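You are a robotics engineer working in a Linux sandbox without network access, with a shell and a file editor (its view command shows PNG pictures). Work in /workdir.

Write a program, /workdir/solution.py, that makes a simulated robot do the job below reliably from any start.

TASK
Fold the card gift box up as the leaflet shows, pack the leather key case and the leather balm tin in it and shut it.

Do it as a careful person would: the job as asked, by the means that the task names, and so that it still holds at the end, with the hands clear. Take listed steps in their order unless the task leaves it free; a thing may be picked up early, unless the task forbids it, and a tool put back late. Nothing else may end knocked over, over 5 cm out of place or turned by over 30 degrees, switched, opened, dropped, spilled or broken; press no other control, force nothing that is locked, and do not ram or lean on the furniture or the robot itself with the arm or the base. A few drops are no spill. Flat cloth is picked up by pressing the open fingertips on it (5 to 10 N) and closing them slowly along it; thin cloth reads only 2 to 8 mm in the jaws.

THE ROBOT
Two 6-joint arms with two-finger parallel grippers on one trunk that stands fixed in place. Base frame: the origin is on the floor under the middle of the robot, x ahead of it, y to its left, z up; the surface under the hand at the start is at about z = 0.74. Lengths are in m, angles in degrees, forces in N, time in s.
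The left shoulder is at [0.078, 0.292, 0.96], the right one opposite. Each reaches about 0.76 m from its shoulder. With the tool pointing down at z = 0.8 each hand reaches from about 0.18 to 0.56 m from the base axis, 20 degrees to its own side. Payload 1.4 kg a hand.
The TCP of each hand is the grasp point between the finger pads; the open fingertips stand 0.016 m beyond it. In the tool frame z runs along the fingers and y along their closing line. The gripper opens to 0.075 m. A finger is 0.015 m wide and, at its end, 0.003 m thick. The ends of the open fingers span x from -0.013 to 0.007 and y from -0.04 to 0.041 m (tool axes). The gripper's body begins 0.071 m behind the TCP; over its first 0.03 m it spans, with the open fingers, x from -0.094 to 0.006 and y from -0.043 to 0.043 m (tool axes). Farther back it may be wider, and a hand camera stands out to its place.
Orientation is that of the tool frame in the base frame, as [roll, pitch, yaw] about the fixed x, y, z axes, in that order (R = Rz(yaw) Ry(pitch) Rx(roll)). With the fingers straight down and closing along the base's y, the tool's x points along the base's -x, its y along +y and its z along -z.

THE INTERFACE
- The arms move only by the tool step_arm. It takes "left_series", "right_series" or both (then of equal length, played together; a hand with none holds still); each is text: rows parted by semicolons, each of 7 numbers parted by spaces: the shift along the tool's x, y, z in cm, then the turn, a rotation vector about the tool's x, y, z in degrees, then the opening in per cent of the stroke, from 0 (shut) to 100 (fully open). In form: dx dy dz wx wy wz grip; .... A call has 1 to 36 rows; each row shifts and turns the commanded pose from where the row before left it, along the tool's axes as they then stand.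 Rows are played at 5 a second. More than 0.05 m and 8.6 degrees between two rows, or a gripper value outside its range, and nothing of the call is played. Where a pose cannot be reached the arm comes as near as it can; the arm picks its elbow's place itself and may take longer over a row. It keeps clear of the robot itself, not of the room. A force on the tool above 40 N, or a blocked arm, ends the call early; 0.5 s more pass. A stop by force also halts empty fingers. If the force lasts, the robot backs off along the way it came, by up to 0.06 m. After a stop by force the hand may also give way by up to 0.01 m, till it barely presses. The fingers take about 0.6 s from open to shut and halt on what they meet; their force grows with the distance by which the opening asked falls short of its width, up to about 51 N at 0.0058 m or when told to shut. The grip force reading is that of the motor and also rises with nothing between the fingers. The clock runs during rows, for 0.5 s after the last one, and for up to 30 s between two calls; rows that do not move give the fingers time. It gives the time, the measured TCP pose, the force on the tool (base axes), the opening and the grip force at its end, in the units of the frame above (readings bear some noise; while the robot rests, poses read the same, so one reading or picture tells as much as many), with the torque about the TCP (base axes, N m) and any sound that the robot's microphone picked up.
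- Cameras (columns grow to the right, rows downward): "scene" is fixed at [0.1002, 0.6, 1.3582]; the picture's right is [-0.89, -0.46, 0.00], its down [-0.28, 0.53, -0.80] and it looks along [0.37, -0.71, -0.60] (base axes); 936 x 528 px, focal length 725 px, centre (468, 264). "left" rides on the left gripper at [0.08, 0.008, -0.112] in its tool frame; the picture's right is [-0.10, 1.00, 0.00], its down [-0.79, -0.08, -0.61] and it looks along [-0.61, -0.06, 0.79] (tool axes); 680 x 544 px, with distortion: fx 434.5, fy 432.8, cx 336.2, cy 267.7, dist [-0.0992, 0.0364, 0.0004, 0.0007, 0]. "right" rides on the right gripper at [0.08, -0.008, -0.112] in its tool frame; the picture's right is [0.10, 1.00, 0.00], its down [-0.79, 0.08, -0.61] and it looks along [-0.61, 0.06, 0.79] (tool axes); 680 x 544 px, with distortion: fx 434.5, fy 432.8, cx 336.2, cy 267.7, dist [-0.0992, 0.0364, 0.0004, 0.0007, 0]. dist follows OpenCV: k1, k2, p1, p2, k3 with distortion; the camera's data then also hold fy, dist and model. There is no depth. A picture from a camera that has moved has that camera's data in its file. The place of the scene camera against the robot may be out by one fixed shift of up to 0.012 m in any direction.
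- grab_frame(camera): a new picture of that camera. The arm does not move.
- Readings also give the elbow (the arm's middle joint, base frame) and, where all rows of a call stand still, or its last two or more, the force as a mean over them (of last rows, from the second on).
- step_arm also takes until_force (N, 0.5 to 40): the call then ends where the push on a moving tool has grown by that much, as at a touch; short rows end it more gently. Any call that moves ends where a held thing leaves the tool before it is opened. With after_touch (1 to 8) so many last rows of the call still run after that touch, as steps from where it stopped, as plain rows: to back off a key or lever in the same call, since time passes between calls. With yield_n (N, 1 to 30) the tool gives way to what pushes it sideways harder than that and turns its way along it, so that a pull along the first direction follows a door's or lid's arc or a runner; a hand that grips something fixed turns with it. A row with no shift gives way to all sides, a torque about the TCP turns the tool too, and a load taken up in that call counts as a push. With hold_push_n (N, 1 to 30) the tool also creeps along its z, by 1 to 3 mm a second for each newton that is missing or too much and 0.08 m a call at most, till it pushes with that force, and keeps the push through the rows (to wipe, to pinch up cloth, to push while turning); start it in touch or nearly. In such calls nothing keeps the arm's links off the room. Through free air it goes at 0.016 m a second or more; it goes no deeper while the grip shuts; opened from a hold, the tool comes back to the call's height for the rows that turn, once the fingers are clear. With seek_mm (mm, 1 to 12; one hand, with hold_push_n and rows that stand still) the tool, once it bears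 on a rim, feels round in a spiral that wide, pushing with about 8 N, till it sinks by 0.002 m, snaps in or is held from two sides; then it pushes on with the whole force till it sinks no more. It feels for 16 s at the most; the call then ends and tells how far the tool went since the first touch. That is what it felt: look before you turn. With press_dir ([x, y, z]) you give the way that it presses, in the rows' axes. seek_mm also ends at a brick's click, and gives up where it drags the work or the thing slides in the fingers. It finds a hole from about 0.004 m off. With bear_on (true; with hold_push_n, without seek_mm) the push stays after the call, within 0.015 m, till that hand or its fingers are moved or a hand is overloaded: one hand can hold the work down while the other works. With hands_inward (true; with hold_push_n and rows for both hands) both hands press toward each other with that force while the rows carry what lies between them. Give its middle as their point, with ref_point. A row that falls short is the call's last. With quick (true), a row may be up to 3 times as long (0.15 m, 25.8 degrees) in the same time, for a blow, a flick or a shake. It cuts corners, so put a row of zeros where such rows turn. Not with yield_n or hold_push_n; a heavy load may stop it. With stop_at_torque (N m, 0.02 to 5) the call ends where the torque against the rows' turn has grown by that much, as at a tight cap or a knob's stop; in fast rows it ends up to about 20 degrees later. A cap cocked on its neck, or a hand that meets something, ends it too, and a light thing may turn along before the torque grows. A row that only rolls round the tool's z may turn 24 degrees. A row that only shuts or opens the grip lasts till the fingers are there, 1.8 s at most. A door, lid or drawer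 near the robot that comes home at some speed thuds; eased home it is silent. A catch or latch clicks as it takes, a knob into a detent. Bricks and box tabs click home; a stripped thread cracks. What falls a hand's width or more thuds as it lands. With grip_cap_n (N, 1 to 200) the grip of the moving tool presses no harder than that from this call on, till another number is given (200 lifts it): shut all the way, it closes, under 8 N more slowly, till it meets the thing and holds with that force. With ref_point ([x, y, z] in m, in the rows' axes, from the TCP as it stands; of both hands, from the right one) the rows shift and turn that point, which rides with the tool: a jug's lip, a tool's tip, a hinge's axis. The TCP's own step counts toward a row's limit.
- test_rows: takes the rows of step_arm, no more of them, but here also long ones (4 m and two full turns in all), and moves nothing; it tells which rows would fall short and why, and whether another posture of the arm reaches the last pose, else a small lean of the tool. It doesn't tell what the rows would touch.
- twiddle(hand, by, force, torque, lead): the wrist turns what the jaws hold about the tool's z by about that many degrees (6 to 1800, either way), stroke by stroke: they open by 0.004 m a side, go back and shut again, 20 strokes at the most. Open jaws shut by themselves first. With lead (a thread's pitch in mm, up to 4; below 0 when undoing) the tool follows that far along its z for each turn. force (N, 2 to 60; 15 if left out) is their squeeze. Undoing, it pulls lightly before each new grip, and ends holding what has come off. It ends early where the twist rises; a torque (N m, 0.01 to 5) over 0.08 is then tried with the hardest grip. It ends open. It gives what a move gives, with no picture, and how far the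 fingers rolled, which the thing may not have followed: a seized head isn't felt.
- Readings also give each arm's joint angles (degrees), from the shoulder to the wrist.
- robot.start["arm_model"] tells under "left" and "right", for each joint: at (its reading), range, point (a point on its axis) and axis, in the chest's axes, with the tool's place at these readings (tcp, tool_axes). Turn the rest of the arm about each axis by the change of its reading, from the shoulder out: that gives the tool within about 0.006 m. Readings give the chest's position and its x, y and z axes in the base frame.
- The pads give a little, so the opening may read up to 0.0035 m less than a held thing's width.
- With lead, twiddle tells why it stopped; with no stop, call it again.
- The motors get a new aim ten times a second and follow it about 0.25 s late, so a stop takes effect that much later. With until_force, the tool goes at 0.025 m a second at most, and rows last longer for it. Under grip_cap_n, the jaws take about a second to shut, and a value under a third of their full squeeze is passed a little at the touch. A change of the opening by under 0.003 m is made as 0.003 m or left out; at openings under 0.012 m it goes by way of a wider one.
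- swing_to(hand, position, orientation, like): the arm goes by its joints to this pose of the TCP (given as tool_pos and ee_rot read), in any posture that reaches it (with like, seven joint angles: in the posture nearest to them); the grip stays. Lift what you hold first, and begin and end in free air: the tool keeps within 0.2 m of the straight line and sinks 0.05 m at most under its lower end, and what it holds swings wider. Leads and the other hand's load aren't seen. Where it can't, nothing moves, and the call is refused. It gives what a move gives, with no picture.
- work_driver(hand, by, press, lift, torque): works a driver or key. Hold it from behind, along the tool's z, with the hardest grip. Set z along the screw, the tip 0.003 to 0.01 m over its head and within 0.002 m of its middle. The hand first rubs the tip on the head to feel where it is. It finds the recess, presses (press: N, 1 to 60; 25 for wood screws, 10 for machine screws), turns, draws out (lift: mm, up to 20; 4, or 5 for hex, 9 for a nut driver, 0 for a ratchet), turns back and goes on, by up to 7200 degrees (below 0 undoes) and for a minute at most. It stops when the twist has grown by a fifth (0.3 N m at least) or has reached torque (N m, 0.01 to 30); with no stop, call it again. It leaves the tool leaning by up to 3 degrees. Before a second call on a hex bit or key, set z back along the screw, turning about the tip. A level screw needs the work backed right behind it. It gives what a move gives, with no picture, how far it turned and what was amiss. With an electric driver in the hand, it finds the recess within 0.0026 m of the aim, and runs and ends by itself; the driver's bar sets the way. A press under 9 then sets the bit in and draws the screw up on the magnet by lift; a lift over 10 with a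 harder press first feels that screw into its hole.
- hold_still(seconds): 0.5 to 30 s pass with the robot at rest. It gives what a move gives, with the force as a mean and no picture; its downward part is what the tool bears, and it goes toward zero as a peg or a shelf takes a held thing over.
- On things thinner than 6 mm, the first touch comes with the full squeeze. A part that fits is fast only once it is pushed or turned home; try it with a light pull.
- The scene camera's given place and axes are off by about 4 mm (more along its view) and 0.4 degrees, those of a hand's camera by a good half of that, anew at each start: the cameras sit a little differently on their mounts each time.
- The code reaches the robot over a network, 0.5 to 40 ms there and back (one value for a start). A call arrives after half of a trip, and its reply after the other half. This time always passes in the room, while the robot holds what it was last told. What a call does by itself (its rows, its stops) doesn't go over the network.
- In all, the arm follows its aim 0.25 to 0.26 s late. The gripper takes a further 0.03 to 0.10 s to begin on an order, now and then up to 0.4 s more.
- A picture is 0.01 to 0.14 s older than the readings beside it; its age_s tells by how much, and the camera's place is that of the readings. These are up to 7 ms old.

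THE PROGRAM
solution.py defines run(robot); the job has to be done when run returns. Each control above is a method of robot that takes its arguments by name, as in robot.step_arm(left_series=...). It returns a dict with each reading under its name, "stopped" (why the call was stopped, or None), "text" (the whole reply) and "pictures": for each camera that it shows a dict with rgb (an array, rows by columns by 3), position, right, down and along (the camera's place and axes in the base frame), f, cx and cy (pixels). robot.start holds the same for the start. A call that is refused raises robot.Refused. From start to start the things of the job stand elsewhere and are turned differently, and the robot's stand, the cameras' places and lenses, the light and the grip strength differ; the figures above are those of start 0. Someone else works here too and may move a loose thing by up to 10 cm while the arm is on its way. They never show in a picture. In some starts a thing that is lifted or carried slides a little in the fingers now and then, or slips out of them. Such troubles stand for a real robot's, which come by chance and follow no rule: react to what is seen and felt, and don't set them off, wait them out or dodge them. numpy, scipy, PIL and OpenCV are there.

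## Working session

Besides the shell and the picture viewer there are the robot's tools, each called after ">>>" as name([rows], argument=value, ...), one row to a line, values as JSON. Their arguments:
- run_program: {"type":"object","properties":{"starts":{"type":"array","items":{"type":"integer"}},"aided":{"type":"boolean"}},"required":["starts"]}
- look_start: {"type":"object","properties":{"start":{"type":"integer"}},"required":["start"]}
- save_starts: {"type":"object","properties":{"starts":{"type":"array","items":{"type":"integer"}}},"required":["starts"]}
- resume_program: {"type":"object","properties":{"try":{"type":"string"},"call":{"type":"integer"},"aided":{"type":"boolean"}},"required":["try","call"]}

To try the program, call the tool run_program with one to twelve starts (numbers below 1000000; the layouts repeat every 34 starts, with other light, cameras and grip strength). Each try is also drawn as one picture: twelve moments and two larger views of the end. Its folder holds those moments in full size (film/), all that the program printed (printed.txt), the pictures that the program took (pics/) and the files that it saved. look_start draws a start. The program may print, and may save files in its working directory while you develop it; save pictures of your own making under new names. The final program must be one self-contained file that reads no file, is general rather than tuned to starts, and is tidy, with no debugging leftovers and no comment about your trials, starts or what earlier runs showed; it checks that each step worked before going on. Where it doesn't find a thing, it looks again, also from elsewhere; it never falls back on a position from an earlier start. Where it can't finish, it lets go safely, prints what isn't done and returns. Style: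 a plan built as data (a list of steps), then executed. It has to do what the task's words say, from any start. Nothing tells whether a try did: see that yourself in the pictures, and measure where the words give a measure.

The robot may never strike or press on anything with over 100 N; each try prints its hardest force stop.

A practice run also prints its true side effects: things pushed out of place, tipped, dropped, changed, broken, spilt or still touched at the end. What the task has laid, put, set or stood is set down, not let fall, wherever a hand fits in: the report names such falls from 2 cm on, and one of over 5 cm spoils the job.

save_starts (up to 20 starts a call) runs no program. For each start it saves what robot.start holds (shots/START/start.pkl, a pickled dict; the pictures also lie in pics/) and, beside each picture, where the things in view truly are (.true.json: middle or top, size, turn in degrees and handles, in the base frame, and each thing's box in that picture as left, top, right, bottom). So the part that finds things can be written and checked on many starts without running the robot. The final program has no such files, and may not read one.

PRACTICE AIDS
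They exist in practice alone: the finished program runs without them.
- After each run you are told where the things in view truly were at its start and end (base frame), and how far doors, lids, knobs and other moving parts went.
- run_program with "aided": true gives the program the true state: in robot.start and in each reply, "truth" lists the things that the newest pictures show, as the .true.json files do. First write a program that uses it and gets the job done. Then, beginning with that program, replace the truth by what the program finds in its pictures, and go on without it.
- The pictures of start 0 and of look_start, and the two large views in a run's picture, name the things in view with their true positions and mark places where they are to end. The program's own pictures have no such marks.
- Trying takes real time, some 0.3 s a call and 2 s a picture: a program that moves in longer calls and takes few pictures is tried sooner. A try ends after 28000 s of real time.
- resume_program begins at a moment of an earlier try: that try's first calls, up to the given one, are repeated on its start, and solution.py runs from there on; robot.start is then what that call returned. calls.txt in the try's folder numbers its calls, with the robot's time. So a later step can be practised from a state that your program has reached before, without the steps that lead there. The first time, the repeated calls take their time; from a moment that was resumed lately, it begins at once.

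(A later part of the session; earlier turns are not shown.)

```bash
cd /workdir; cat src/f_job.py src/g_meet.py
```

```text
# ---------------------------------------------------------------- the workplace

PLATE = (np.array([-100, -470, 780]), np.array([130, 470, 880]))      # under the robot's shoulders
PLACE_SPREAD = np.array([15, 15, 3.0])
SIGHT = unit((-0.4, 0, 0.92))           # in the tool's axes, the middle of what the fingers leave free of a picture
OVERVIEWS = [((300, 330, 1000), 190, 8), ((300, 150, 1000), 180, 5), ((390, 130, 990), 100, 10)]
MISFIT = 0.1                            # a box that fits a picture worse than this is not the one it shows
STANDING = ('side+', 'side-', 'back', 'wing+', 'wing-', 'flap')         # panels that nothing holds where they were folded to

Stance = namedtuple('Stance', 'arm q bend')
Sight = namedtuple('Sight', 'stance camera whiten')


def sights_of(views, blank):
    """Where the cameras were against the flat blank, and how surely, in the views that show it well."""
    model_doubt = np.diag([0.5] * 3 + [0.1] * 3)**2
    fits = [(view, fit_box(view, blank, (0.01, 0.01), (15, 5), {}, FAR_SEARCH)) for view in views]
    return [Sight(view.stance, inv(blank.place) @ fit.camera, inv(np.linalg.cholesky(fit.scatter[3:9, 3:9] + model_doubt)))
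            for view, fit in fits if fit.share > 0.85]


def fit_flaws(arms, sights, place):
    """Finds the arms' flaws. Returns the blank's place and how badly the sights agree."""
    def placed(x):
        return place @ shift(x[-3], x[-2]) @ turn(Z, x[-1])

    def misses(x):
        parts = []
        for (arm, q, bend), camera, whiten in sights:
            flaws = x[15 * arms.index(arm):][:15]
            parts.append(whiten @ untwist(inv(placed(x) @ camera) @ arm.pose_at(q, bend, flaws) @ arm.mount(flaws)))
        return np.r_[np.ravel(parts), x / np.r_[np.tile(FLAW_SPREAD, len(arms)), PLACE_SPREAD]]

    x = np.zeros(15 * len(arms) + 3)
    miss = misses(x)
    slopes = np.array([(misses(step) - miss) / 1e-3 for step in np.eye(len(x)) * 1e-3]).T
    for round_ in range(6):
        weight = np.ones(len(miss)) if round_ < 2 else 1 / np.sqrt(1 + (miss / 2.5)**2)
        x = x - np.linalg.lstsq(slopes * weight[:, None], miss * weight, rcond=None)[0]
        miss = misses(x)
    for i, arm in enumerate(arms):
        arm.flaws = x[15 * i:][:15]
        arm.aim = arm.aim._replace(pose=arm.pose_at(arm.goal))
    return placed(x), np.sqrt(np.mean(miss[:-len(x)]**2))


def between_arms(left, right):
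    """How much room is left between the arms, with the hands at these poses."""
    clouds = []
    for side, T in (('left', left), ('right', right)):
        parts = arm_parts(side, T, 20)
        clouds.append([np.vstack(parts[:2]), np.vstack([filled(part) for part in parts[2:6]]),
                       np.vstack([filled(part) for part in parts[6:]])])
    needed = ((20, 28, 40), (28, 40, 45), (40, 45, 45))
    return min(cKDTree(ours).query(theirs)[0].min() - needed[i][k]
               for i, ours in enumerate(clouds[0]) for k, theirs in enumerate(clouds[1]))


def looking(side, point, height, *how):
    """The hand, so high over the table, whose camera has the point well in view."""
    T = hand_pose((0, 0, TABLE + height), *how)
    eye, sight = (T @ lens_mount(side))[:3, 3], T[:3, :3] @ SIGHT
    return shift(*(point - eye - sight * (point[2] - eye[2]) / sight[2])[:2]) @ T


def homeward(arm, point):
    return bearing(*(shoulder(arm.side) - point)[:2])


class Bench:
    """The robot at its table, with what it knows of the things on it."""

    def __init__(self, robot):
        self.rig = Rig(robot)
        self.left, self.right = self.rig.left, self.rig.right
        self.box, self.table, self.things = None, None, {}
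        self.attempt = 0

    def other(self, arm):
        return self.right if arm is self.left else self.left

    def room(self, arm, T, gap=STROKE):
        """How much room, in mm or degrees, a pose leaves to the arm's limits, the robot, the table and the leaflet."""
        q, margin = arm.joints_for(T)
        if margin < 0:
            return margin
        parts = arm_parts(arm.side, T, gap)
        points = np.vstack([filled(part) for part in parts[2:6]] + parts[:2] + parts[7:])
        read = carry(link_poses(arm.side, q)[-1] @ inv(T), points)
        plate = norm(np.maximum(np.maximum(PLATE[0] - read, read - PLATE[1]), 0), axis=1).min() - 34
        off = read - shoulder(arm.side)
        plate = min(plate, np.hypot(norm(off[:, :2], axis=1), np.maximum(off[:, 2] - 40, 0) * 1.5).min() - 85)
        leaflet = to_leaflet(self.table, points).min() - 10 if self.table else np.inf
        return min(2 * margin, plate, leaflet, 2 * (np.vstack(parts[2:])[:, 2].min() - TABLE - 6))

    def roomiest(self, arm, options, poses_for, beside=(), enough=12.0):
        """The first option whose poses leave enough room, else the one that leaves the most; and that room.

        beside lists poses that the other hand takes meanwhile.
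        """
        best, most = None, -np.inf
        for option in options:
            least = np.inf
            for T in poses_for(option):
                least = min(least, self.room(arm, T))
                for U in beside:
                    if least > most:
                        least = min(least, between_arms(*((T, U) if arm is self.left else (U, T))))
                if least <= most:
                    break
            if least > most:
                best, most = option, least
            if most >= enough:
                break
        return best, most

    def choose(self, arm, options, poses_for, beside=(), enough=12.0):
        option, room = self.roomiest(arm, options, poses_for, beside, enough)
        if room < 0:
            raise Failure('the %s hand cannot reach there' % arm.side)
        return option

    def over(self, arm, T, height):
        """The pose lifted to a height above the table, and drawn in or out as far as the reach asks."""
        rise = max(TABLE + height - T[2, 3], 0)
        inward = unit((shoulder(arm.side) - T[:3, 3]) * (1, 1, 0))
        poses = [pose(rise * (Z + share * inward)) @ T for share in (0, 0.15, -0.15, 0.3, -0.3, 0.5)]
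        return max(poses, key=lambda U: min(self.room(arm, U), 10))

    def travel(self, arm, T, gap=None):
        """A way that rises, swings over what stands on the table and comes down on T."""
        way, height = Way(arm), max(100, self.box.top + 35) if self.box else 230
        way.to(self.over(arm, way.last.pose, height), push=0 * Z)
        return way.swing(self.over(arm, T, height), gap).to(T)

    def park(self, *arms):
        homes = {arm: hand_pose((230, 450 * SIGN[arm.side], 950), 180 + 40 * SIGN[arm.side]) for arm in arms}
        ways = [self.travel(arm, T) for arm, T in homes.items() if apart(arm.aim.pose, T)[0] > 30]
        if ways:
            self.rig.play(*ways)
        for arm in arms:
            self.rig.realign(arm)

    def hover(self, arm, point, heading=None, height=135.0):
        """Parks the other hand and brings this one's camera over a point, turned as near to heading as it reaches."""
        heading = homeward(arm, point) if heading is None else heading
        height = max(height, self.box.top + 30)
        options = [(heading + by, dip) for by in (0, 25, -25, 50, -50, 90, -90, 135, -135, 180) for dip in (0, 12, 24, 36)]
        how = self.choose(arm, options, lambda how: [looking(arm.side, point, height, *how)])
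        self.park(self.other(arm))
        self.rig.play(self.travel(arm, looking(arm.side, point, height, *how), STROKE).wait(2), grip_cap_n=SQUEEZE)
        self.rig.realign(arm)

    def view(self, arm):
        view = View(self.rig.picture(arm.side), arm.pose @ arm.mount())
        view.stance = Stance(arm, arm.q, arm.bend)
        own = hand_parts(arm.side, arm.gap)[:3] + [block((9,), (-62, 62), (-105, -80))]
        view.hide([carry(arm.pose, part) for part in own], 12)
        other = self.other(arm)
        view.hide(arm_parts(other.side, other.pose, other.gap), 15)
        return view

    def overview(self):
        """Pictures of the whole table from both hands, from other places at each attempt."""
        arms, views = (self.left, self.right), []
        aside = np.array([(0, 0, 0), (50, 0, -10), (-25, 40, 0), (70, 60, -15)])[self.attempt % 4]
        for tip, heading, dip in OVERVIEWS:
            self.rig.play(*[self.travel(arm, hand_pose((tip + aside) * (1, SIGN[arm.side], 1), heading * SIGN[arm.side], dip),
                                        0).wait(2) for arm in arms])
            views += [self.view(arm) for arm in arms]
        return views

    def survey_poses(self, arm, count=8):
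        """Poses as unlike as can be from which the hand's camera sees the blank."""
        rng, middle, found = np.random.default_rng(1 + self.attempt), carry(self.box.place, (0, 30, 0)), []
        for _ in range(1500):
            how = homeward(arm, middle) + rng.uniform(-110, 110), rng.uniform(-30, 35), rng.uniform(-35, 35)
            if hand_pose((0, 0, 0), *how)[2, :3] @ SIGHT < -0.55:
                T = looking(arm.side, middle + np.r_[rng.uniform(-60, 60, 2), 0], rng.uniform(85, 140), *how)
                if self.room(arm, T) > 25:
                    found.append(T)
            if len(found) == 50:
                break
        if len(found) < count:
            raise Failure('the %s hand cannot look at the blank' % arm.side)
        joints = np.array([arm.joints_for(T)[0] for T in found])
        scaled, picks = joints / joints.std(0), [int(joints[:, 5].argmin())]
        while len(picks) < count:
            picks.append(int(norm(scaled[:, None] - scaled[picks], axis=2).min(1).argmax()))
        return [found[i] for i in sorted(picks, key=lambda i: joints[i, 5])]

    def calibrate(self, sights, overview):
        """Learns from the sights where the hands truly are, and then where the blank, the table and the leaflet lie."""
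        if len(sights) < 2:
            raise Failure('the blank does not show well')
        place, miss = fit_flaws([self.left, self.right], sights, self.box.place)
        for view in overview:
            arm, q, bend = view.stance
            view.camera = arm.pose_at(q, bend) @ arm.mount()
        self.box = Box(place)
        self.table = find_table(overview, self.box)
        if self.table is None:
            raise Failure('the leaflet does not show')
        return miss

    def survey(self):
        """Finds everything on the table, and calibrates the arms by looking at the flat blank from many sides."""
        self.box = None
        overview = self.overview()
        self.box = find_blank(overview)
        if self.box is None:
            raise Failure('the blank does not show')
        sights = sights_of(overview, self.box)
        self.calibrate(sights, overview)
        for arm in (self.right, self.left):
            self.park(self.other(arm))
            views = []
            for T in self.survey_poses(arm):
                self.rig.play((Way(arm).swing(T) if views else self.travel(arm, T, STROKE)).wait(2))
                views.append(self.view(arm))
            more = sights_of(views, self.box)
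            if len(more) < 5:
                raise Failure('the blank does not show well')
            sights += more
            arm.lens = lens_offset(views, arm.side, arm.gap)
        if self.calibrate(sights, overview) > 2.5:
            raise Failure('the views of the blank disagree')
        for name in THINGS:
            score, place = max((find_thing(view, name, self.table) for view in overview), key=lambda match: match[0])
            if score > 0.28:
                self.things[name] = place

    def find(self, name, height=0.0):
        """Looks for a thing from near by: where it was last seen, then all over the table."""
        points = [self.things.pop(name)[:3, 3]] if name in self.things else []
        points += [np.array([self.table.near + x, y, TABLE]) for y in (300, 130, 400, -40) for x in (110, 260)]
        for _ in range(len(points) + 3):
            point = points.pop(0)
            self.hover(self.left, point)
            score, place = find_thing(self.view(self.left), name, self.table, height)
            if score > 0.4 and norm((place[:3, 3] - point)[:2]) < 70:
                self.things[name] = place
                return place
            if score > 0.33 and norm((place[:3, 3] - point)[:2]) > 30:
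                points.insert(0, place[:3, 3])
            else:
                points.append(point)
        raise Failure('the %s does not show' % name)

    def look(self, arm, boxes, spread, creases):
        """Searches a hand's picture about each of the boxes. Takes the best find if it fits, and tells whether."""
        view = self.view(arm)
        silhouette = Silhouette(view, self.table, self.things)
        seen = max((track_box(view, silhouette, box, spread, creases) for box in boxes), key=silhouette.score)
        if silhouette.misfit(seen) > MISFIT / 4:
            more = {name: 12.0 for name in STANDING if seen.angles[name] > 20} | creases
            other = track_box(view, silhouette, seen, (15, 5), more)
            if silhouette.misfit(other) < silhouette.misfit(seen) / 3:
                seen, creases = other, more
        if silhouette.misfit(seen) > MISFIT or silhouette.score(seen) < 500:
            return False
        news = {name: seen.angles[name] - self.box.angles[name] for name in creases}
        self.box = seen.bent({name: self.box.angles[name] + by * ramp(abs(by), 0, 16) for name, by in news.items()})
        return True

    def inspect(self, arm, creases=(), heading=None, doubt=12.0, alike=()):
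        """Measures where the box lies and how far the named creases are bent; alike lists other likely sets of angles."""
        panels = self.box.panels()
        point = np.mean([carry(panels[name], OUTLINES[name].mean(0)) for name in (self.box.resting, *creases)], 0)
        self.hover(arm, point, heading, 155)
        if not self.look(arm, [self.box.bent(angles) for angles in ({}, *alike)], (10, 3), dict.fromkeys(creases, doubt)):
            self.relocate(creases, arm)
            self.hover(arm, carry(self.box.panels()[self.box.resting] @ inv(panels[self.box.resting]), point), heading, 155)
            self.look(arm, [self.box], (10, 3), dict.fromkeys(creases, doubt))

    def relocate(self, creases, first):
        """Looks for the box from high up and from several sides, in case it was moved or has tipped."""
        middle = self.box.corners().mean(0)
        restings = ('base', 'back') if 20 < self.box.angles['back'] < 70 else ('base',)
        for reach in (0, 100, -100):
            for arm in (first, self.other(first)):
                self.hover(arm, middle + reach * SIGN[arm.side] * Y, height=220)
                if self.look(arm, [self.box.at(self.box.place, resting) for resting in restings], (35, 10),
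                             dict.fromkeys(creases, 30.0)):
                    return
        raise Failure('the box does not show as it should')


# ---------------------------------------------------------------- how a hand meets the card

KEPT = 0.595            # a crease keeps this share of the angle at which it is held
BACK_RESTS = 42.0       # the back wall keeps less, under the weight of the lid
LID_HINGE = np.array([0, 66.5, 51.5])
SIDES, FRONT = ('side+', 'side-'), ('front', 'top', 'inner')
ROLLED_IN = dict.fromkeys(FRONT + SIDES + ('front ear+', 'front ear-'), 90.0)


def length_of(name):
    """How far a panel stands out from its crease."""
    return ((np.array(PANELS[name].outline) - PANELS[name].hinge) @ PANELS[name].out).max()


def steps(start, end, step):
    return np.linspace(start, end, int(abs(end - start) / step) + 2)[1:]


def ways_across(dips, alongs=(0,)):
    """Ways to set the fingers across a crease: the hand's heading and dip, and the place along the crease."""
    return [(heading, dip, along) for dip in dips for along in alongs for heading in (0, 180)]


def at_crease(frame, how, roll, out, up):
    """The hand with its fingers across a crease, rolled about it; up counts from the card's top."""
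    heading, dip, along = how
    return (frame @ shift(along, out, up + CARD / 2 + 5 * sin(abs(dip))) @ turn(X, roll)
            @ hand_pose((0, 0, 0), heading, dip))


def by_faces(frame, how, angle, grip=25.0):
    """The hand that holds a panel by its faces, with the fingertips at grip from the crease."""
    heading, dip, along = how
    return frame @ turn(X, angle - 90) @ hand_pose((along, 0, grip), heading, dip)


def by_wall(box, name, how):
    """The hand that holds a side or the double front wall from above."""
    if name == 'front':
        return by_faces(box.crease(name) @ shift(y=-3.5), how, 90, 16)
    return by_faces(box.crease(name), how, box.angles[name], 30)


def fits_in(name, how):
    """Whether the inner finger of a hand that holds a wall so stays clear of the panels at the wall's ends."""
    box = Box(np.eye(4), ROLLED_IN)
    x, _, z = carry(inv(box.crease(name)) @ by_wall(box, name, how), filled(FINGER)).T
    return abs(x[z < 58]).max() < (76 if name == 'front' else 54)


def bending(frame, how, angle, peak, grip, length):
    """Pose, gap and push of the hand that bends a panel over.

    Where the hand cannot lean as far as the peak, the fingers part and the upper one presses on.
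    """
    lean = min(angle - 90, 62 if peak < 150 else 50)
    gap = CARD + (length - grip + 5) * sin(angle - 90 - lean)
    T = frame @ turn(X, angle) @ shift(how[2], grip, -CARD / 2) @ turn(X, lean - angle) @ shift(y=-gap / 2)
    push = np.interp(angle - 90 - lean, (0, 12), (5, 12))
    return T @ hand_pose((0, 0, 0), *how[:2]), gap if angle > 91 + lean else 0.0, -push * frame[:3, 2]


def folding(box, name, how, peak):
    """The outermost poses of a hand that folds a flat panel up."""
    frame, length = box.crease(name), length_of(name)
    return [at_crease(frame, how, -2.3, length - 26, 25), bending(frame, how, peak + 2, peak, length - 18, length)[0],
            at_crease(frame, how, 20, 17, 11), by_faces(frame, how, 87, length + 15)]


def by_top_edge(box, name, how, angle, lift=0.0):
    """The hand that holds an upright ear from above."""
    heading, dip = how[:2]
    frame = box.crease(name)
    up = np.sign(frame[2, 0])
    return frame @ turn(X, angle) @ shift(up * (4 + lift), 40) @ turn(Y, 90 * up) @ hand_pose((0, 0, 0), 90 + heading, dip)


def standing(box, spot, heading, dip, lift=0.0):
    """The hand with its fingertips standing on a spot of the flat card."""
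    return hand_pose(carry(box.place, (*spot, CARD / 2 + lift + 5 * sin(abs(dip)))), heading, dip)


def rolling(box, how, front, over, off=0.0):
    """Pose, gap and push of the hand whose upper finger raises the front wall and rolls its upper part over.

    The lower finger then backs the front wall from outside.
    """
    frame = box.crease('front')
    panel = box.bent({'front': front, 'top': over / 2, 'inner': over / 2}).panels()['inner']
    touch = (0, -np.interp(over, (20, 90, 115, 150), (160, 156, 159, 171)),
             -CARD / 2 - off - 18 * sin(max(50 - front - over, 0)))
    _, out, up = carry(inv(frame) @ panel, touch)
    lean = np.interp(front + over, (20, 90, 150, 180, 210, 240), (50, 40, 38, 26, 14, 0))
    out, up = out + np.interp(over, (60, 120), (3, 0)), max(up - CARD / 2, -1)
    if over > 60:
        gap = np.clip((54 * cos(front) + np.interp(over, (60, 80, 105), (20, 16, 2)) - out) / cos(lean), 0, 62)
    else:
        gap = np.interp(up, (20, 70), (0, 60))
    T = at_crease(frame, how, -lean, out + gap / 2 * cos(lean), up - gap / 2 * sin(lean))
    push = panel[:3, 2] * np.interp(over, (15, 40), (2, 6))
    push = push * (1, 1, 0) * np.interp(over, (70, 100), (1, 0)) + Z * min(push[2], np.interp(over, (90, 120), (9, -2)))
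    return T, gap, push


def behind_wall(box, how, off=0.0):
    """The hand whose shut fingers push the back wall from outside, just under the lid."""
    wall = box.panels()['back']
    lean = np.interp(90 - np.degrees(np.arcsin(np.clip(wall[2, 2], -1, 1))), (50, 90), (62, 35))
    return (pose(carry(wall, (how[2], 104, -CARD / 2 - 2.5 - off))) @ turn(Z, yaw_of(box.place)) @ turn(X, -lean)
            @ hand_pose((0, 0, 0), *how[:2]))


def on_lid(box, how, swung, off=0.0):
    """The hand whose shut fingers push the lid from behind, when it has swung so far from flat."""
    lid = box.bent({'back': min(swung, 90), 'lid': max(swung - 90, 0)}).panels()['lid']
    _, out, up = carry(inv(box.crease('back')) @ lid, (0, 192, -CARD - off))
    return at_crease(box.crease('back'), how, -np.interp(swung, (50, 90, 150, 180), (58, 45, 32, 28)), out, up - CARD / 2)


def at_front(box, how, y, z, lean):
    """The hand that leans out over the front wall, its shut fingertips at y and z of the box."""
    return at_crease(box.crease('front'), how, -lean, PANELS['front'].hinge[1] - y, z - CARD / 2)


def around(place, how, lift=0.0):
    """The hand with its fingers around a thing: how gives its turn against the thing, its dip and its roll."""
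    askew, dip, roll = how
    return hand_pose(place[:3, 3] + (5 + 5 * sin(abs(dip)) + 35 * sin(abs(roll)) + lift) * Z, yaw_of(place) + askew, dip, roll)


def lies_between(start, goal):
    """The ways in which the box lies as it slides, turns and tips from one lie to another."""
    middle = (0, 50, 0)
    spin, tilt = wrap(yaw_of(goal.place) - yaw_of(start.place)), goal.tilt - start.tilt
    run = carry(goal.place, middle) - carry(start.place, middle)
    lies = []
    for share in steps(0, 1, 1 / max(norm(run) / 18, abs(spin) / 5, abs(tilt) / 5, 2)):
        place = pose(run * share) @ turn(Z, spin * share, carry(start.place, middle)) @ start.place
        lies.append(start.at(place @ turn(X, -start.tilt - tilt * share, np.array([0, 66.5, -CARD / 2])), 'base'))
    return lies[:-1] + [goal]


def lies_near(box, goal, slack):
    run, spin = apart(box.place @ shift(y=50), goal.place @ shift(y=50))
    return run < slack and spin < slack / 3 and box.resting == goal.resting
```

```bash
cd /workdir; cat src/a_geo.py src/b_arm.py src/c_box.py
```

```text
"""Folds the card gift box, packs the key case and the balm tin in it and shuts it.

Lengths are in mm, angles in degrees, forces in N. Poses are 4 x 4 matrices; the pose
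of a hand is that of the point between its fingertips, with the tool's axes.
"""
import re
from collections import namedtuple

import cv2
import numpy as np
from numpy.linalg import inv, norm
from scipy.spatial import cKDTree

TABLE = 740.0
X, Y, Z = np.eye(3)


class Failure(Exception):
    """A step that could not be done."""


# ---------------------------------------------------------------- geometry

def sin(degrees):
    return np.sin(np.radians(degrees))


def cos(degrees):
    return np.cos(np.radians(degrees))


def bearing(x, y):
    return np.degrees(np.arctan2(y, x))


def wrap(degrees):
    return (degrees + 180) % 360 - 180


def ramp(values, low, high):
    return np.clip((values - low) / (high - low), 0, 1)


def unit(v):
    v = np.asarray(v, float)
    return v / (norm(v, axis=-1, keepdims=True) + 1e-12)


def pose(point, axes=None):
    T = np.eye(4)
    T[:3, 3] = point
    if axes is not None:
        T[:3, :3] = axes
    return T


def shift(x=0.0, y=0.0, z=0.0):
    return pose((x, y, z))


def twist(v):
    """The pose for a shift and a rotation vector."""
    return pose(v[:3], cv2.Rodrigues(np.radians(np.asarray(v[3:6], float)))[0])


def untwist(T):
    R = T[:3, :3]
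    axis = np.array([R[2, 1] - R[1, 2], R[0, 2] - R[2, 0], R[1, 0] - R[0, 1]])
    if np.trace(R) < -0.9:
        return np.r_[T[:3, 3], np.degrees(cv2.Rodrigues(R)[0].ravel())]
    return np.r_[T[:3, 3], unit(axis) * bearing(np.trace(R) - 1, norm(axis))]


def turn(axis, degrees, about=(0, 0, 0)):
    R = cv2.Rodrigues(np.radians(degrees) * np.asarray(axis, float))[0]
    return pose(about - R @ about, R)


def carry(T, points):
    return np.asarray(points, float) @ T[:3, :3].T + T[:3, 3]


def blend(A, B, share):
    step = untwist(inv(A) @ B)
    return A @ twist(step * share)


def apart(A, B):
    step = untwist(inv(A) @ B)
    return norm(step[:3]), norm(step[3:])


def on_table(x, y, yaw=0.0, height=0.0):
    return shift(x, y, TABLE + height) @ turn(Z, yaw)


def yaw_of(T):
    return bearing(T[0, 0], T[1, 0])


def hand_pose(tip, heading, dip=0.0, roll=0.0):
    """Fingers down at tip, the camera toward heading; dip lowers the camera, roll leans the hand to its own +y."""
    return pose(tip) @ turn(Z, heading) @ turn(X, 180 + roll) @ turn(Y, -dip)


def block(xs, ys, zs):
    return np.array([(x, y, z) for x in xs for y in ys for z in zs], float)


# ---------------------------------------------------------------- the arms

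SIGN = {'left': 1.0, 'right': -1.0}
UPPER_ARM, FOREARM, FOREARM_BEND, WRIST = 264.0, 252.2, 13.76, 73.9
TIP_BEYOND_TCP = 15.0
WRIST_IN_HAND = np.array([-43.9, 0.0, -166.4 - TIP_BEYOND_TCP])
LIMITS = np.array([[-148, 173], [-88, 118], [2, 175], [-88, 88], [2, 178], [-118, 118]], float)
STROKE = 75.0
SQUEEZE = 200           # the grip cap that sets no limit
LINK_MASSES = [(1, (0, 0, 132), 1.2), (2, (-50, 0, 120), 1.0), (3, (0, 0, 60), 0.45),
               (4, (0, 0, 20), 0.4), (5, (0, 0, 80), 0.6)]
STIFFNESS = np.array([80, 80, 80, 15, 10, 10.0])            # of the joints' servos, N m / rad
MOST_GIVE = 21.0                                            # the turn by which the hand may trail its command
LAG = np.array([0.25, 0.5, 0.35, 0.24, 0.26, 0.24])         # by which friction holds a joint back
SAG = np.array([0, 0.048, 0.025, 0.71, 0, 0])               # unread bend under gravity, degrees / N m
SLACK = np.array([-0.14, -0.02, -0.01, -0.025, -0.04, -0.04])
FLAW_SPREAD = np.array([1, 1, 1, 4, 1, 4, .5, .5, .5, .25, .25, .25, 15, 15, 4])

Aim = namedtuple('Aim', 'pose gap push')


def shoulder(side):
    return np.array([60.0, 300.0 * SIGN[side], 960.0])


def link_poses(side, q):
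    s = SIGN[side]
    steps = [pose(shoulder(side)) @ turn(Z, -s * q[0]),
             shift(20) @ turn(Y, q[1]),
             shift(z=UPPER_ARM) @ turn(Y, q[2]),
             shift(-FOREARM * sin(FOREARM_BEND), 0, FOREARM * cos(FOREARM_BEND)) @ turn(Y, q[3]),
             shift(z=WRIST) @ turn(X, -s * (q[4] - 90)),
             turn(Z, -s * q[5]),
             pose(-WRIST_IN_HAND)]
    links = steps[:1]
    for step in steps[1:]:
        links.append(links[-1] @ step)
    return links


def solve_joints(side, T):
    """The joint angles for a pose of the hand, and the reach that is left over."""
    s = SIGN[side]
    w = carry(T, WRIST_IN_HAND) - shoulder(side)
    azimuth = bearing(w[0], w[1])
    R = (turn(Z, -azimuth) @ T)[:3, :3]
    pitch = bearing(R[2, 2], R[0, 2]) % 360
    lean = np.degrees(np.arcsin(np.clip(-R[1, 2], -1, 1)))
    out, up = np.hypot(w[0], w[1]) - 20 - WRIST * sin(pitch), w[2] - WRIST * cos(pitch)
    span = np.hypot(out, up)
    bend = np.degrees(np.arccos(np.clip((span**2 - UPPER_ARM**2 - FOREARM**2) / (2 * UPPER_ARM * FOREARM), -1, 1)))
    lift = bearing(up, out) - bearing(UPPER_ARM + FOREARM * cos(bend), FOREARM * sin(bend))
    elbow = bend + FOREARM_BEND
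    q = np.array([-s * azimuth, lift, elbow, pitch - lift - elbow, 90 - s * lean, -s * bearing(R[1, 1], R[1, 0])])
    return q, UPPER_ARM + FOREARM - 4 - span


def sag(side, q):
    links = link_poses(side, q)
    torque = [sum(0.00981 * mass * (carry(links[k], middle) - links[j][:3, 3]) @ links[0][:3, 0]
                  for k, middle, mass in LINK_MASSES if k >= j) for j in range(6)]
    return SAG * torque


def lens_mount(side):
    s = SIGN[side]
    right, along = np.array([-0.0971 * s, 0.9953, 0.0011]), np.array([-0.6099, -0.0594 * s, 0.7902])
    u, _, v = np.linalg.svd(np.array([right, np.cross(along, right), along]).T)
    return pose([79.0, 7.9 * s, -112.2 - TIP_BEYOND_TCP], u @ v)


def read_pose(reply, side):
    roll, pitch, yaw = reply[side + '_ee_rot']
    return (pose(np.array(reply[side + '_tool_pos']) * 1000) @ turn(Z, yaw) @ turn(Y, pitch) @ turn(X, roll)
            @ shift(z=TIP_BEYOND_TCP))


class Arm:
    """One arm: what it reads, what it was told, and how it differs from its readings.

    flaws holds the offsets of the six joints, the fingertips, the camera's turn and the shoulder.
    """

    def __init__(self, side, reply):
        self.side = side
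        self.flaws, self.lens = np.zeros(15), np.zeros(3)
        self.q = solve_joints(side, read_pose(reply, side))[0]
        self.slack, self.trim = np.zeros(6), np.zeros(6)
        self.asked_gap = STROKE
        self.note(reply)
        self.told, self.adrift = self.read, False
        self.stay()

    def note(self, reply):
        self.joints = reply[self.side + '_joint angles']
        self.read = read_pose(reply, self.side)
        q = solve_joints(self.side, self.read)[0]
        self.slack = np.clip(self.slack + (q - self.q) / 0.3, -1, 1)
        self.q = q
        self.force = np.array(reply.get(self.side + '_mean force', reply[self.side + '_ft_force']))
        self.gap = reply[self.side + '_finger_gap'] * 1000
        self.squeeze = reply[self.side + '_grip_force']

    def stay(self):
        """Takes the place where the arm has stopped for its aim."""
        self.goal, self.lead = self.q, np.zeros(6)
        self.aim = Aim(self.pose_at(self.q), self.asked_gap, np.zeros(6))

    def pose_at(self, q, bend=None, flaws=None):
        flaws = self.flaws if flaws is None else flaws
        bend = sag(self.side, q) if bend is None else bend
        return pose(flaws[12:]) @ link_poses(self.side, q + flaws[:6] + bend)[-1] @ pose(flaws[6:9] + 1.6 * X)

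    @property
    def bend(self):
        return sag(self.side, self.q) + SLACK * self.slack

    @property
    def pose(self):
        return self.pose_at(self.q, self.bend)

    @property
    def lack(self):
        return apart(self.pose, self.aim.pose)[0]

    def mount(self, flaws=None):
        flaws = self.flaws if flaws is None else flaws
        return pose(self.lens) @ lens_mount(self.side) @ twist(np.r_[0, 0, 0, flaws[9:12]])

    def joints_for(self, T):
        """The readings at which the hand truly has this pose, and the margin to the arm's limits."""
        q, reach = solve_joints(self.side, pose(-self.flaws[12:]) @ T @ pose(-self.flaws[6:9] - 1.6 * X))
        q = q - self.flaws[:6] - sag(self.side, q)
        return q, min(reach, (q - LIMITS[:, 0]).min(), (LIMITS[:, 1] - q).min())

    def tell(self, aim):
        """The pose to command, so that the soft joints reach the aim and exert its push."""
        q = self.joints_for(aim.pose)[0]
        self.lead = np.clip(self.lead + (q - self.goal) / 0.1, -1, 1)
        self.trim = self.trim * np.exp(-np.abs(q - self.goal).max() / 25)
        self.goal, self.aim, self.asked_gap = q, aim, aim.gap
        links, s = link_poses(self.side, q), SIGN[self.side]
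        axes = [-s * links[0][:3, 2], links[1][:3, 1], links[2][:3, 1], links[3][:3, 1],
                -s * links[4][:3, 0], -s * links[5][:3, 2]]
        torque = np.array([axis @ (np.cross(links[6][:3, 3] - link[:3, 3], aim.push[:3]) + aim.push[3:])
                           for axis, link in zip(axes, links)]) / 1000
        give = np.degrees(torque / STIFFNESS)
        give *= MOST_GIVE / max(np.hypot(give[1:4].sum(), give[4]), MOST_GIVE)
        told = q + LAG * self.lead + self.trim + give
        self.told = link_poses(self.side, np.clip(told, LIMITS[:, 0] + 0.5, LIMITS[:, 1] - 0.5))[-1]
        return self.told


class Way:
    """The aims that one hand is to go through, one to a row, built leg by leg."""

    def __init__(self, arm):
        self.arm, self.aims, self.last = arm, [], arm.aim

    def add(self, T=None, gap=None, push=None):
        """push is a force in the base frame, with or without a torque (N mm) about the fingertips."""
        push = self.last.push if push is None else np.r_[push, 0, 0, 0][:6]
        self.last = Aim(self.last.pose if T is None else T, self.last.gap if gap is None else gap, push)
        self.aims.append(self.last)
        return self

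    def to(self, T=None, gap=None, push=None, step=30.0, swivel=7.0, rows=1):
        """Goes straight to a pose, while the push changes evenly."""
        start, T = self.last, self.last.pose if T is None else T
        push = start.push if push is None else np.r_[push, 0, 0, 0][:6]
        length, angle = apart(start.pose, T)
        rows = int(np.ceil(max(length / step, angle / swivel, rows)))
        for share in np.arange(1, rows + 1) / rows:
            self.add(blend(start.pose, T, share), gap, start.push + (push - start.push) * share)
        return self

    def by(self, offset, **how):
        return self.to(pose(offset) @ self.last.pose, **how)

    def swing(self, T, gap=None, step=38.0):
        """Goes to a pose by the joints."""
        start, end = self.arm.joints_for(self.last.pose)[0], self.arm.joints_for(T)[0]
        length, angle = apart(self.last.pose, T)
        rows = int(np.ceil(max(np.abs(end - start).max() / 7, length / step, angle / 7.5, 1)))
        for share in np.arange(1, rows) / rows:
            self.add(self.arm.pose_at(start + (end - start) * share), gap, (0, 0, 0))
        return self.add(T, gap, (0, 0, 0))

    def wait(self, rows, gap=None):
        return self.to(gap=gap, rows=rows)


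class Rig:
    """The robot with its two arms."""

    def __init__(self, robot):
        self.robot = robot
        self.arms = {side: Arm(side, robot.start) for side in SIGN}
        self.left, self.right = self.arms['left'], self.arms['right']
        self.heard = ''

    def note(self, reply):
        self.heard += reply['text']
        for arm in self.arms.values():
            arm.note(reply)

    def play(self, *ways, carrying=False, **options):
        """Plays the ways together. Unless they are carrying, it goes on where the fingers lose touch with the card."""
        ways = {way.arm.side: way for way in ways}
        at = {side: arm.told for side, arm in self.arms.items()}
        stops = []
        for i in range(max(len(way.aims) for way in ways.values())):
            for way in ways.values():
                if i < len(way.aims):
                    way.arm.tell(way.aims[i])
            stops.append({side: (arm.told, arm.asked_gap) for side, arm in self.arms.items()})
        moving = list(ways)
        for _ in range(8):
            stopped, done = self.send(at, stops, moving, options)
            for arm in self.arms.values():
                arm.adrift |= bool(stopped)
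            if carrying or 'held thing' not in (stopped or ''):
                break
            at, moving = {side: arm.read for side, arm in self.arms.items()}, list(SIGN)
            stops = [stops[done]] * 2 + stops[done:]
        if stopped:
            for arm in self.arms.values():
                arm.told = arm.read
                arm.stay()
            raise Failure('the robot stopped early (%s)' % stopped)

    def send(self, at, stops, sides, options):
        """Sends the rows from one commanded pose through the stops. Returns why and at which stop it ended early."""
        rows, owners = {side: [] for side in sides}, []
        for i, stop in enumerate(stops):
            legs = {side: [T @ shift(z=-TIP_BEYOND_TCP) for T in (at[side], stop[side][0])] for side in sides}
            parts = int(np.ceil(max(max(length / 47, angle / 8.3, 1e-9)
                                    for length, angle in (apart(*leg) for leg in legs.values()))))
            for side, leg in legs.items():
                poses = [blend(*leg, k / parts) for k in range(parts + 1)]
                for A, B in zip(poses, poses[1:]):
                    row = np.r_[untwist(inv(A) @ B) * [.1, .1, .1, 1, 1, 1], np.clip(stop[side][1] / STROKE * 100, 0, 100)]
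                    rows[side].append(' '.join('%.4f' % v for v in row))
            owners += [i] * parts
            at = {side: stop[side][0] for side in sides}
        cuts = np.linspace(0, len(owners), int(np.ceil(len(owners) / 36)) + 1).astype(int)
        for first, last in zip(cuts, cuts[1:]):
            reply = self.robot.step_arm(**{side + '_series': '; '.join(rows[side][first:last]) for side in sides}, **options)
            self.note(reply)
            stopped = reply['stopped'] or ('out of reach' if 'out of reach' in reply['text'] else None)
            if stopped:
                row = re.search(r'row (\d+)', stopped)
                return stopped, owners[min(first + int(row[1]), last) - 1 if row else last - 1]
        return None, len(stops)

    def settle(self, *arms, within=1.0):
        """In free air: takes up what the hands still lack of their aims."""
        for _ in range(3):
            off = [arm for arm in arms if arm.lack > within]
            if not off:
                break
            for arm in off:
                if arm.lack > 18:
                    raise Failure('something is in the way of the %s hand' % arm.side)
                lack = arm.goal - arm.q
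                back = (lack * arm.lead < 0) & (np.abs(lack) > 0.08)
                arm.lead = np.where(back, np.sign(lack), arm.lead)
                arm.trim = arm.trim + np.clip(lack, -1.5, 1.5) * np.where(back, 0.5, 0.9)
            self.play(*[Way(arm).wait(2) for arm in off])

    def realign(self, arm):
        """In free air: sets the commanded pose anew, which since a stop is known only roughly."""
        if arm.adrift:
            T = arm.told @ shift(z=-TIP_BEYOND_TCP)
            orientation = [bearing(T[2, 2], T[2, 1]), bearing(np.hypot(T[0, 0], T[1, 0]), -T[2, 0]), yaw_of(T)]
            self.note(self.robot.swing_to(hand=arm.side, position=(T[:3, 3] / 1000).tolist(),
                                          orientation=[float(angle) for angle in orientation], like=list(arm.joints)))
            arm.adrift = False

    def rest(self, seconds):
        self.note(self.robot.hold_still(seconds=seconds))

    def picture(self, camera):
        return self.robot.grab_frame(camera=camera)['pictures'][camera]


# ---------------------------------------------------------------- the box

# The box's frame lies in the middle of the base's card, with y toward the lid.
# A panel hangs on its parent by a hinge; out is the way from the hinge over the flat panel.
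Panel = namedtuple('Panel', 'parent hinge out outline')
CARD = 3.0
MIDDLES = {'base': 0.0, 'back': 190.0}          # the y of the middle of the box's footing, by the panel that it rests on


def both_halves(half):
    return half + [(-x, y) for x, y in half[::-1]]


PANELS = {
    'base': Panel(None, None, None, both_halves([(86.5, -66.5), (86.5, 66.5)])),
    'front': Panel('base', (0, -66.5), (0, -1), both_halves([(88, -117.5), (88, -66.5)])),
    'top': Panel('front', (0, -117.5), (0, -1), both_halves([(84.3, -124.5), (84.3, -121), (88, -121), (88, -117.5)])),
    'inner': Panel('top', (0, -124.5), (0, -1), both_halves(
        [(30.5, -175.8), (32, -178.7), (64.5, -178.7), (66, -175.8), (81.2, -175.8), (84.1, -124.5)])),
    'back': Panel('base', (0, 66.5), (0, 1), both_halves([(87, 66.5), (87, 118)])),
    'lid': Panel('back', (0, 118), (0, 1), both_halves([(83, 118), (83, 240.5)])),
    'flap': Panel('lid', (0, 240.5), (0, 1), both_halves([(77.5, 240.5), (65.5, 283.5)])),
}
for _mark, _s in (('+', 1), ('-', -1)):
    for _name, _parent, _hinge, _out, _outline in (
            ('side', 'base', (86.5, 0), (1, 0), [(86.5, -65.5), (138, -65.5), (138, 64), (86.5, 64)]),
            ('front ear', 'side' + _mark, (113, -63.5), (0, -1),
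             [(90.4, -125.3), (126, -125.3), (136.2, -106), (136.2, -63.5), (90.4, -63.5)]),
            ('back ear', 'side' + _mark, (113, 63.5), (0, 1),
             [(90.5, 63.5), (136.2, 63.5), (136.2, 102), (126, 121), (90.5, 121)]),
            ('wing', 'lid', (82.5, 195), (1, 0),
             [(82.5, 124), (88, 124.8), (94.2, 127.2), (100.3, 132.1), (107.5, 140.1), (116.5, 153.7),
              (125.4, 170), (125.4, 218), (82.5, 233)])):
        PANELS[_name + _mark] = Panel(_parent, (_hinge[0] * _s, _hinge[1]), (_out[0] * _s, _out[1]),
                                      [(x * _s, y) for x, y in _outline][::_s])
OUTLINES = {name: np.c_[panel.outline, np.zeros(len(panel.outline))] for name, panel in PANELS.items()}


class Box:
    """Where the box lies, how far each of its creases is bent, and which panel rests on the table."""

    def __init__(self, place, angles=None, resting='base'):
        self.place, self.resting = place, resting
        self.angles = dict.fromkeys(list(PANELS)[1:], 0.0) | (angles or {})

    def at(self, place, resting=None):
        return Box(place, self.angles, resting or self.resting)

    def bent(self, angles):
        return Box(self.place, self.angles | angles, self.resting)

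    def panels(self):
        poses = {'base': np.eye(4)}
        for name, angle in self.angles.items():
            parent, hinge, out, _ = PANELS[name]
            poses[name] = poses[parent] @ turn((out[1], -out[0], 0), angle, np.array([*hinge, 0.0]))
        ground = self.place @ inv(poses[self.resting])
        return {name: ground @ T for name, T in poses.items()}

    def outlines(self):
        return [carry(T, OUTLINES[name]) for name, T in self.panels().items()]

    def corners(self):
        return np.vstack(self.outlines())

    @property
    def middle(self):
        return carry(self.place, (0, MIDDLES[self.resting], 0))

    @property
    def top(self):
        return self.corners()[:, 2].max() - TABLE

    @property
    def tilt(self):
        return self.angles['back'] if self.resting == 'back' else 0.0

    def crease(self, name):
        """A frame on the crease, fixed to the parent: x along it, y out over the flat panel, z up from it."""
        parent, hinge, out, _ = PANELS[name]
        return self.panels()[parent] @ shift(*hinge) @ turn(Z, bearing(*out) - 90)


def box_at(x, y, yaw):
    return on_table(x, y, yaw, CARD / 2)
```

>>> run_program(starts=[0,1,3,9,23,24,26,27,10,31,2,20], aided=true)

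```text
start 0: the program ran to its end; ended at 1215 s after 459 calls; force stops 0; side effects: none; picture: runs/050_start0/film.png
truly, at the start (base frame, m): card gift box middle [0.315, -0.047, 0.741], turned 164.0 degrees; leather key case middle [0.485, 0.186, 0.75], turned -106.0 degrees; card gift box inside top [0.315, -0.049, 0.743], turned 164.0 degrees; leather balm tin middle [0.388, 0.195, 0.75], turned -122.0 degrees; card gift box back wall middle [0.289, -0.136, 0.741], turned to -0.0 degrees (shut 90.0, open 0.0); card gift box left back ear middle [0.397, -0.167, 0.741], turned to 0.0 degrees (shut 90.0, open 0.0); card gift box lid middle [0.264, -0.219, 0.741], turned to -0.0 degrees (shut 90.0, open 0.0); card gift box left side middle [0.423, -0.079, 0.741], turned to -0.0 degrees (shut 90.0, open 0.0); card gift box right back ear middle [0.182, -0.104, 0.741], turned to 0.0 degrees (shut 90.0, open 0.0); card gift box right side middle [0.207, -0.015, 0.741], turned to -0.0 degrees (shut 90.0, open 0.0); card gift box left lid wing middle [0.36, -0.25, 0.741], turned to 0.0 degrees (shut 90.0, open 0.0); card gift box front wall middle [0.341, 0.041, 0.741], turned to -0.0 degrees (shut 90.0, open 0.0); card gift box right lid wing middle [0.167, -0.193, 0.741], turned to 0.0 degrees (shut 90.0, open 0.0); card gift box wall top middle [0.349, 0.069, 0.741], turned to -0.0 degrees (shut 90.0, open 0.0); card gift box left front ear middle [0.449, 0.01, 0.741], turned to -0.0 degrees (shut 90.0, open 0.0); card gift box lid flap middle [0.241, -0.298, 0.741], turned to 0.0 degrees (shut 90.0, open 0.0)
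truly, at the end (base frame, m): card gift box middle [0.4, 0.122, 0.741], turned -178.0 degrees; leather key case middle [0.436, 0.121, 0.753], turned -88.0 degrees; card gift box inside top [0.401, 0.12, 0.743], turned -178.0 degrees; leather balm tin middle [0.368, 0.12, 0.753], turned 149.0 degrees; card gift box wall top middle [0.399, 0.185, 0.793], turned to 84.9 degrees (shut 90.0, open 0.0); card gift box front wall middle [0.399, 0.189, 0.767], turned to 89.5 degrees (shut 90.0, open 0.0); card gift box inner wall middle [0.399, 0.182, 0.768], turned to 94.2 degrees (shut 90.0, open 0.0); card gift box right side middle [0.313, 0.12, 0.767], turned to 88.8 degrees (shut 90.0, open 0.0)
truly, parts that move: card gift box back wall turns from 90 (shut) to 0 (open) degrees: -0 at the start, -1.9 to 90.9 on the way, 47.7 at the end; card gift box left back ear turns from 90 (shut) to 0 (open) degrees: 0 at the start, -29.4 to 152.9 on the way, 89.6 at the end; card gift box lid turns from 90 (shut) to 0 (open) degrees: -0 at the start, -0.4 to 40.8 on the way, 20.9 at the end; card gift box left side turns from 90 (shut) to 0 (open) degrees: -0 at the start, -0 to 148.9 on the way, 89 at the end; card gift box right back ear turns from 90 (shut) to 0 (open) degrees: 0 at the start, -22.4 to 155.5 on the way, 91.1 at the end; card gift box right side turns from 90 (shut) to 0 (open) degrees: -0 at the start, -0 to 146.1 on the way, 88.8 at the end; card gift box left lid wing turns from 90 (shut) to 0 (open) degrees: 0 at the start, 0 to 160.1 on the way, 94.1 at the end; card gift box front wall turns from 90 (shut) to 0 (open) degrees: -0 at the start, -2.6 to 90.5 on the way, 89.5 at the end
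Trying to roll the front wall over the ears: the robot stopped early (stopped in row 16 (left hand): the arm was blocked; the commanded pose is now the measured one)
Trying to fold the near wing: the edge of the wing+ does not lift
Trying to shut the box: the lid does not swing over
Trying to shut the box: the lid does not swing over
Trying to shut the box: the left hand cannot reach there

start 1: the program ran to its end; ended at 970 s after 413 calls; force stops 0; side effects: none; picture: runs/050_start1/film.png
truly, at the start (base frame, m): card gift box middle [0.355, -0.043, 0.741], turned 174.0 degrees; leather key case middle [0.516, 0.162, 0.75], turned -24.0 degrees; card gift box inside top [0.355, -0.044, 0.743], turned 174.0 degrees; leather balm tin middle [0.388, 0.188, 0.75], turned -76.0 degrees; card gift box right side middle [0.244, -0.031, 0.741], turned to -0.0 degrees (shut 90.0, open 0.0); card gift box right back ear middle [0.235, -0.122, 0.741], turned to 0.0 degrees (shut 90.0, open 0.0); card gift box right front ear middle [0.254, 0.061, 0.741], turned to -0.0 degrees (shut 90.0, open 0.0); card gift box back wall middle [0.346, -0.135, 0.741], turned to -0.0 degrees (shut 90.0, open 0.0); card gift box front wall middle [0.365, 0.049, 0.741], turned to -0.0 degrees (shut 90.0, open 0.0); card gift box wall top middle [0.368, 0.078, 0.741], turned to -0.0 degrees (shut 90.0, open 0.0); card gift box right lid wing middle [0.236, -0.213, 0.741], turned to 0.0 degrees (shut 90.0, open 0.0); card gift box lid middle [0.337, -0.221, 0.741], turned to -0.0 degrees (shut 90.0, open 0.0); card gift box inner wall middle [0.371, 0.106, 0.741], turned to -0.0 degrees (shut 90.0, open 0.0); card gift box left side middle [0.467, -0.054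, 0.741], turned to -0.0 degrees (shut 90.0, open 0.0); card gift box left back ear middle [0.457, -0.146, 0.741], turned to 0.0 degrees (shut 90.0, open 0.0); card gift box left front ear middle [0.477, 0.038, 0.741], turned to -0.0 degrees (shut 90.0, open 0.0)
truly, at the end (base frame, m): card gift box middle [0.398, 0.002, 0.741], turned 177.0 degrees; leather key case middle [0.433, 0.007, 0.753], turned -93.0 degrees; card gift box inside top [0.398, 0.0, 0.743], turned 177.0 degrees; leather balm tin middle [0.367, 0.005, 0.753], turned -170.0 degrees; card gift box right lid wing middle [0.313, -0.056, 0.839], turned to 90.2 degrees (shut 90.0, open 0.0); card gift box lid middle [0.393, -0.08, 0.841], turned to 54.0 degrees (shut 90.0, open 0.0); card gift box lid flap middle [0.395, -0.06, 0.921], turned to -5.8 degrees (shut 90.0, open 0.0)
truly, parts that move: card gift box right side turns from 90 (shut) to 0 (open) degrees: -0 at the start, -0 to 147.5 on the way, 91.5 at the end; card gift box right back ear turns from 90 (shut) to 0 (open) degrees: 0 at the start, -26.4 to 155.8 on the way, 89.4 at the end; card gift box right front ear turns from 90 (shut) to 0 (open) degrees: -0 at the start, -26.1 to 152.2 on the way, 89.6 at the end; card gift box back wall turns from 90 (shut) to 0 (open) degrees: -0 at the start, -3.4 to 90.5 on the way, 51.7 at the end; card gift box front wall turns from 90 (shut) to 0 (open) degrees: -0 at the start, -2.7 to 90.6 on the way, 89.5 at the end; card gift box wall top turns from 90 (shut) to 0 (open) degrees: -0 at the start, -0.1 to 97.6 on the way, 86 at the end; card gift box right lid wing turns from 90 (shut) to 0 (open) degrees: 0 at the start, 0 to 159.8 on the way, 90.2 at the end; card gift box lid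 turns from 90 (shut) to 0 (open) degrees: -0 at the start, -0.4 to 92.1 on the way, 54 at the end
Trying to shut the box: the flap does not go in
Trying to shut the box: the lid does not swing over
Trying to shut the box: the lid does not swing over

start 3: the program ran to its end; ended at 893 s after 339 calls; force stops 0; side effects: order box lid is still touched; picture: runs/050_start3/film.png
truly, at the start (base frame, m): card gift box middle [0.349, -0.044, 0.741], turned -152.0 degrees; leather key case middle [0.488, 0.27, 0.75], turned 83.0 degrees; card gift box inside top [0.349, -0.046, 0.743], turned -152.0 degrees; leather balm tin middle [0.357, 0.184, 0.75], turned -100.0 degrees; card gift box right side middle [0.25, -0.098, 0.741], turned to -0.0 degrees (shut 90.0, open 0.0); card gift box right front ear middle [0.206, -0.016, 0.741], turned to -0.0 degrees (shut 90.0, open 0.0); card gift box front wall middle [0.305, 0.037, 0.741], turned to -0.0 degrees (shut 90.0, open 0.0); card gift box wall top middle [0.291, 0.062, 0.741], turned to -0.0 degrees (shut 90.0, open 0.0); card gift box right back ear middle [0.294, -0.178, 0.741], turned to 0.0 degrees (shut 90.0, open 0.0); card gift box inner wall middle [0.277, 0.087, 0.741], turned to -0.0 degrees (shut 90.0, open 0.0); card gift box back wall middle [0.393, -0.125, 0.741], turned to -0.0 degrees (shut 90.0, open 0.0); card gift box left side middle [0.447, 0.009, 0.741], turned to -0.0 degrees (shut 90.0, open 0.0); card gift box left front ear middle [0.403, 0.091, 0.741], turned to -0.0 degrees (shut 90.0, open 0.0); card gift box right lid wing middle [0.347, -0.252, 0.741], turned to 0.0 degrees (shut 90.0, open 0.0); card gift box lid middle [0.434, -0.202, 0.741],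 turned to -0.0 degrees (shut 90.0, open 0.0); card gift box left back ear middle [0.491, -0.071, 0.741], turned to 0.0 degrees (shut 90.0, open 0.0)
truly, at the end (base frame, m): card gift box middle [0.431, 0.075, 0.782], turned 146.0 degrees; card gift box inside top [0.43, 0.073, 0.782], turned 146.0 degrees; leather balm tin middle [0.347, 0.37, 0.75], turned -100.0 degrees; card gift box lid flap middle [0.292, -0.131, 0.742], turned to 0.6 degrees (shut 90.0, open 0.0); card gift box lid middle [0.339, -0.062, 0.741], turned to -0.1 degrees (shut 90.0, open 0.0); card gift box left lid wing middle [0.403, -0.11, 0.76], turned to 96.3 degrees (shut 90.0, open 0.0); card gift box right lid wing middle [0.269, -0.019, 0.76], turned to 91.8 degrees (shut 90.0, open 0.0); card gift box back wall middle [0.387, 0.01, 0.741], turned to 37.7 degrees (shut 90.0, open 0.0); card gift box left back ear middle [0.442, -0.014, 0.763], turned to 85.7 degrees (shut 90.0, open 0.0); card gift box right back ear middle [0.345, 0.052, 0.763], turned to 87.6 degrees (shut 90.0, open 0.0); card gift box left side middle [0.494, 0.013, 0.803], turned to 89.1 degrees (shut 90.0, open 0.0); card gift box right side middle [0.35, 0.11, 0.803], turned to 89.1 degrees (shut 90.0, open 0.0); card gift box inner wall middle [0.449, 0.1, 0.839], turned to 92.1 degrees (shut 90.0, open 0.0); gift box leaflet middle [0.68, -0.128, 0.873], turned -89.0 degrees
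truly, parts that move: card gift box right side turns from 90 (shut) to 0 (open) degrees: -0 at the start, -0 to 147.5 on the way, 89.1 at the end; card gift box right front ear turns from 90 (shut) to 0 (open) degrees: -0 at the start, -26 to 152.3 on the way, 89.6 at the end; card gift box front wall turns from 90 (shut) to 0 (open) degrees: -0 at the start, -3.8 to 90.5 on the way, 89.4 at the end; card gift box wall top turns from 90 (shut) to 0 (open) degrees: -0 at the start, -0.1 to 97.9 on the way, 87 at the end; card gift box right back ear turns from 90 (shut) to 0 (open) degrees: 0 at the start, -26.3 to 153.3 on the way, 87.6 at the end; card gift box inner wall turns from 90 (shut) to 0 (open) degrees: -0 at the start, -0.1 to 101.2 on the way, 92.1 at the end; card gift box back wall turns from 90 (shut) to 0 (open) degrees: -0 at the start, -0.9 to 90.5 on the way, 37.7 at the end; card gift box left side turns from 90 (shut) to 0 (open) degrees: -0 at the start, -0 to 147.9 on the way, 89.1 at the end
Trying to roll the front wall over the ears: the inner wall is not between the fingers
Trying to fold the far wing: the wing- has not come up
Trying to fold the flap: the left hand has missed the wall
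Trying to fold the flap: the robot stopped early (out of reach)
While letting go: the robot stopped early (out of reach)
Trying to fold the flap: the robot stopped early (out of reach)
While letting go: the robot stopped early (out of reach)

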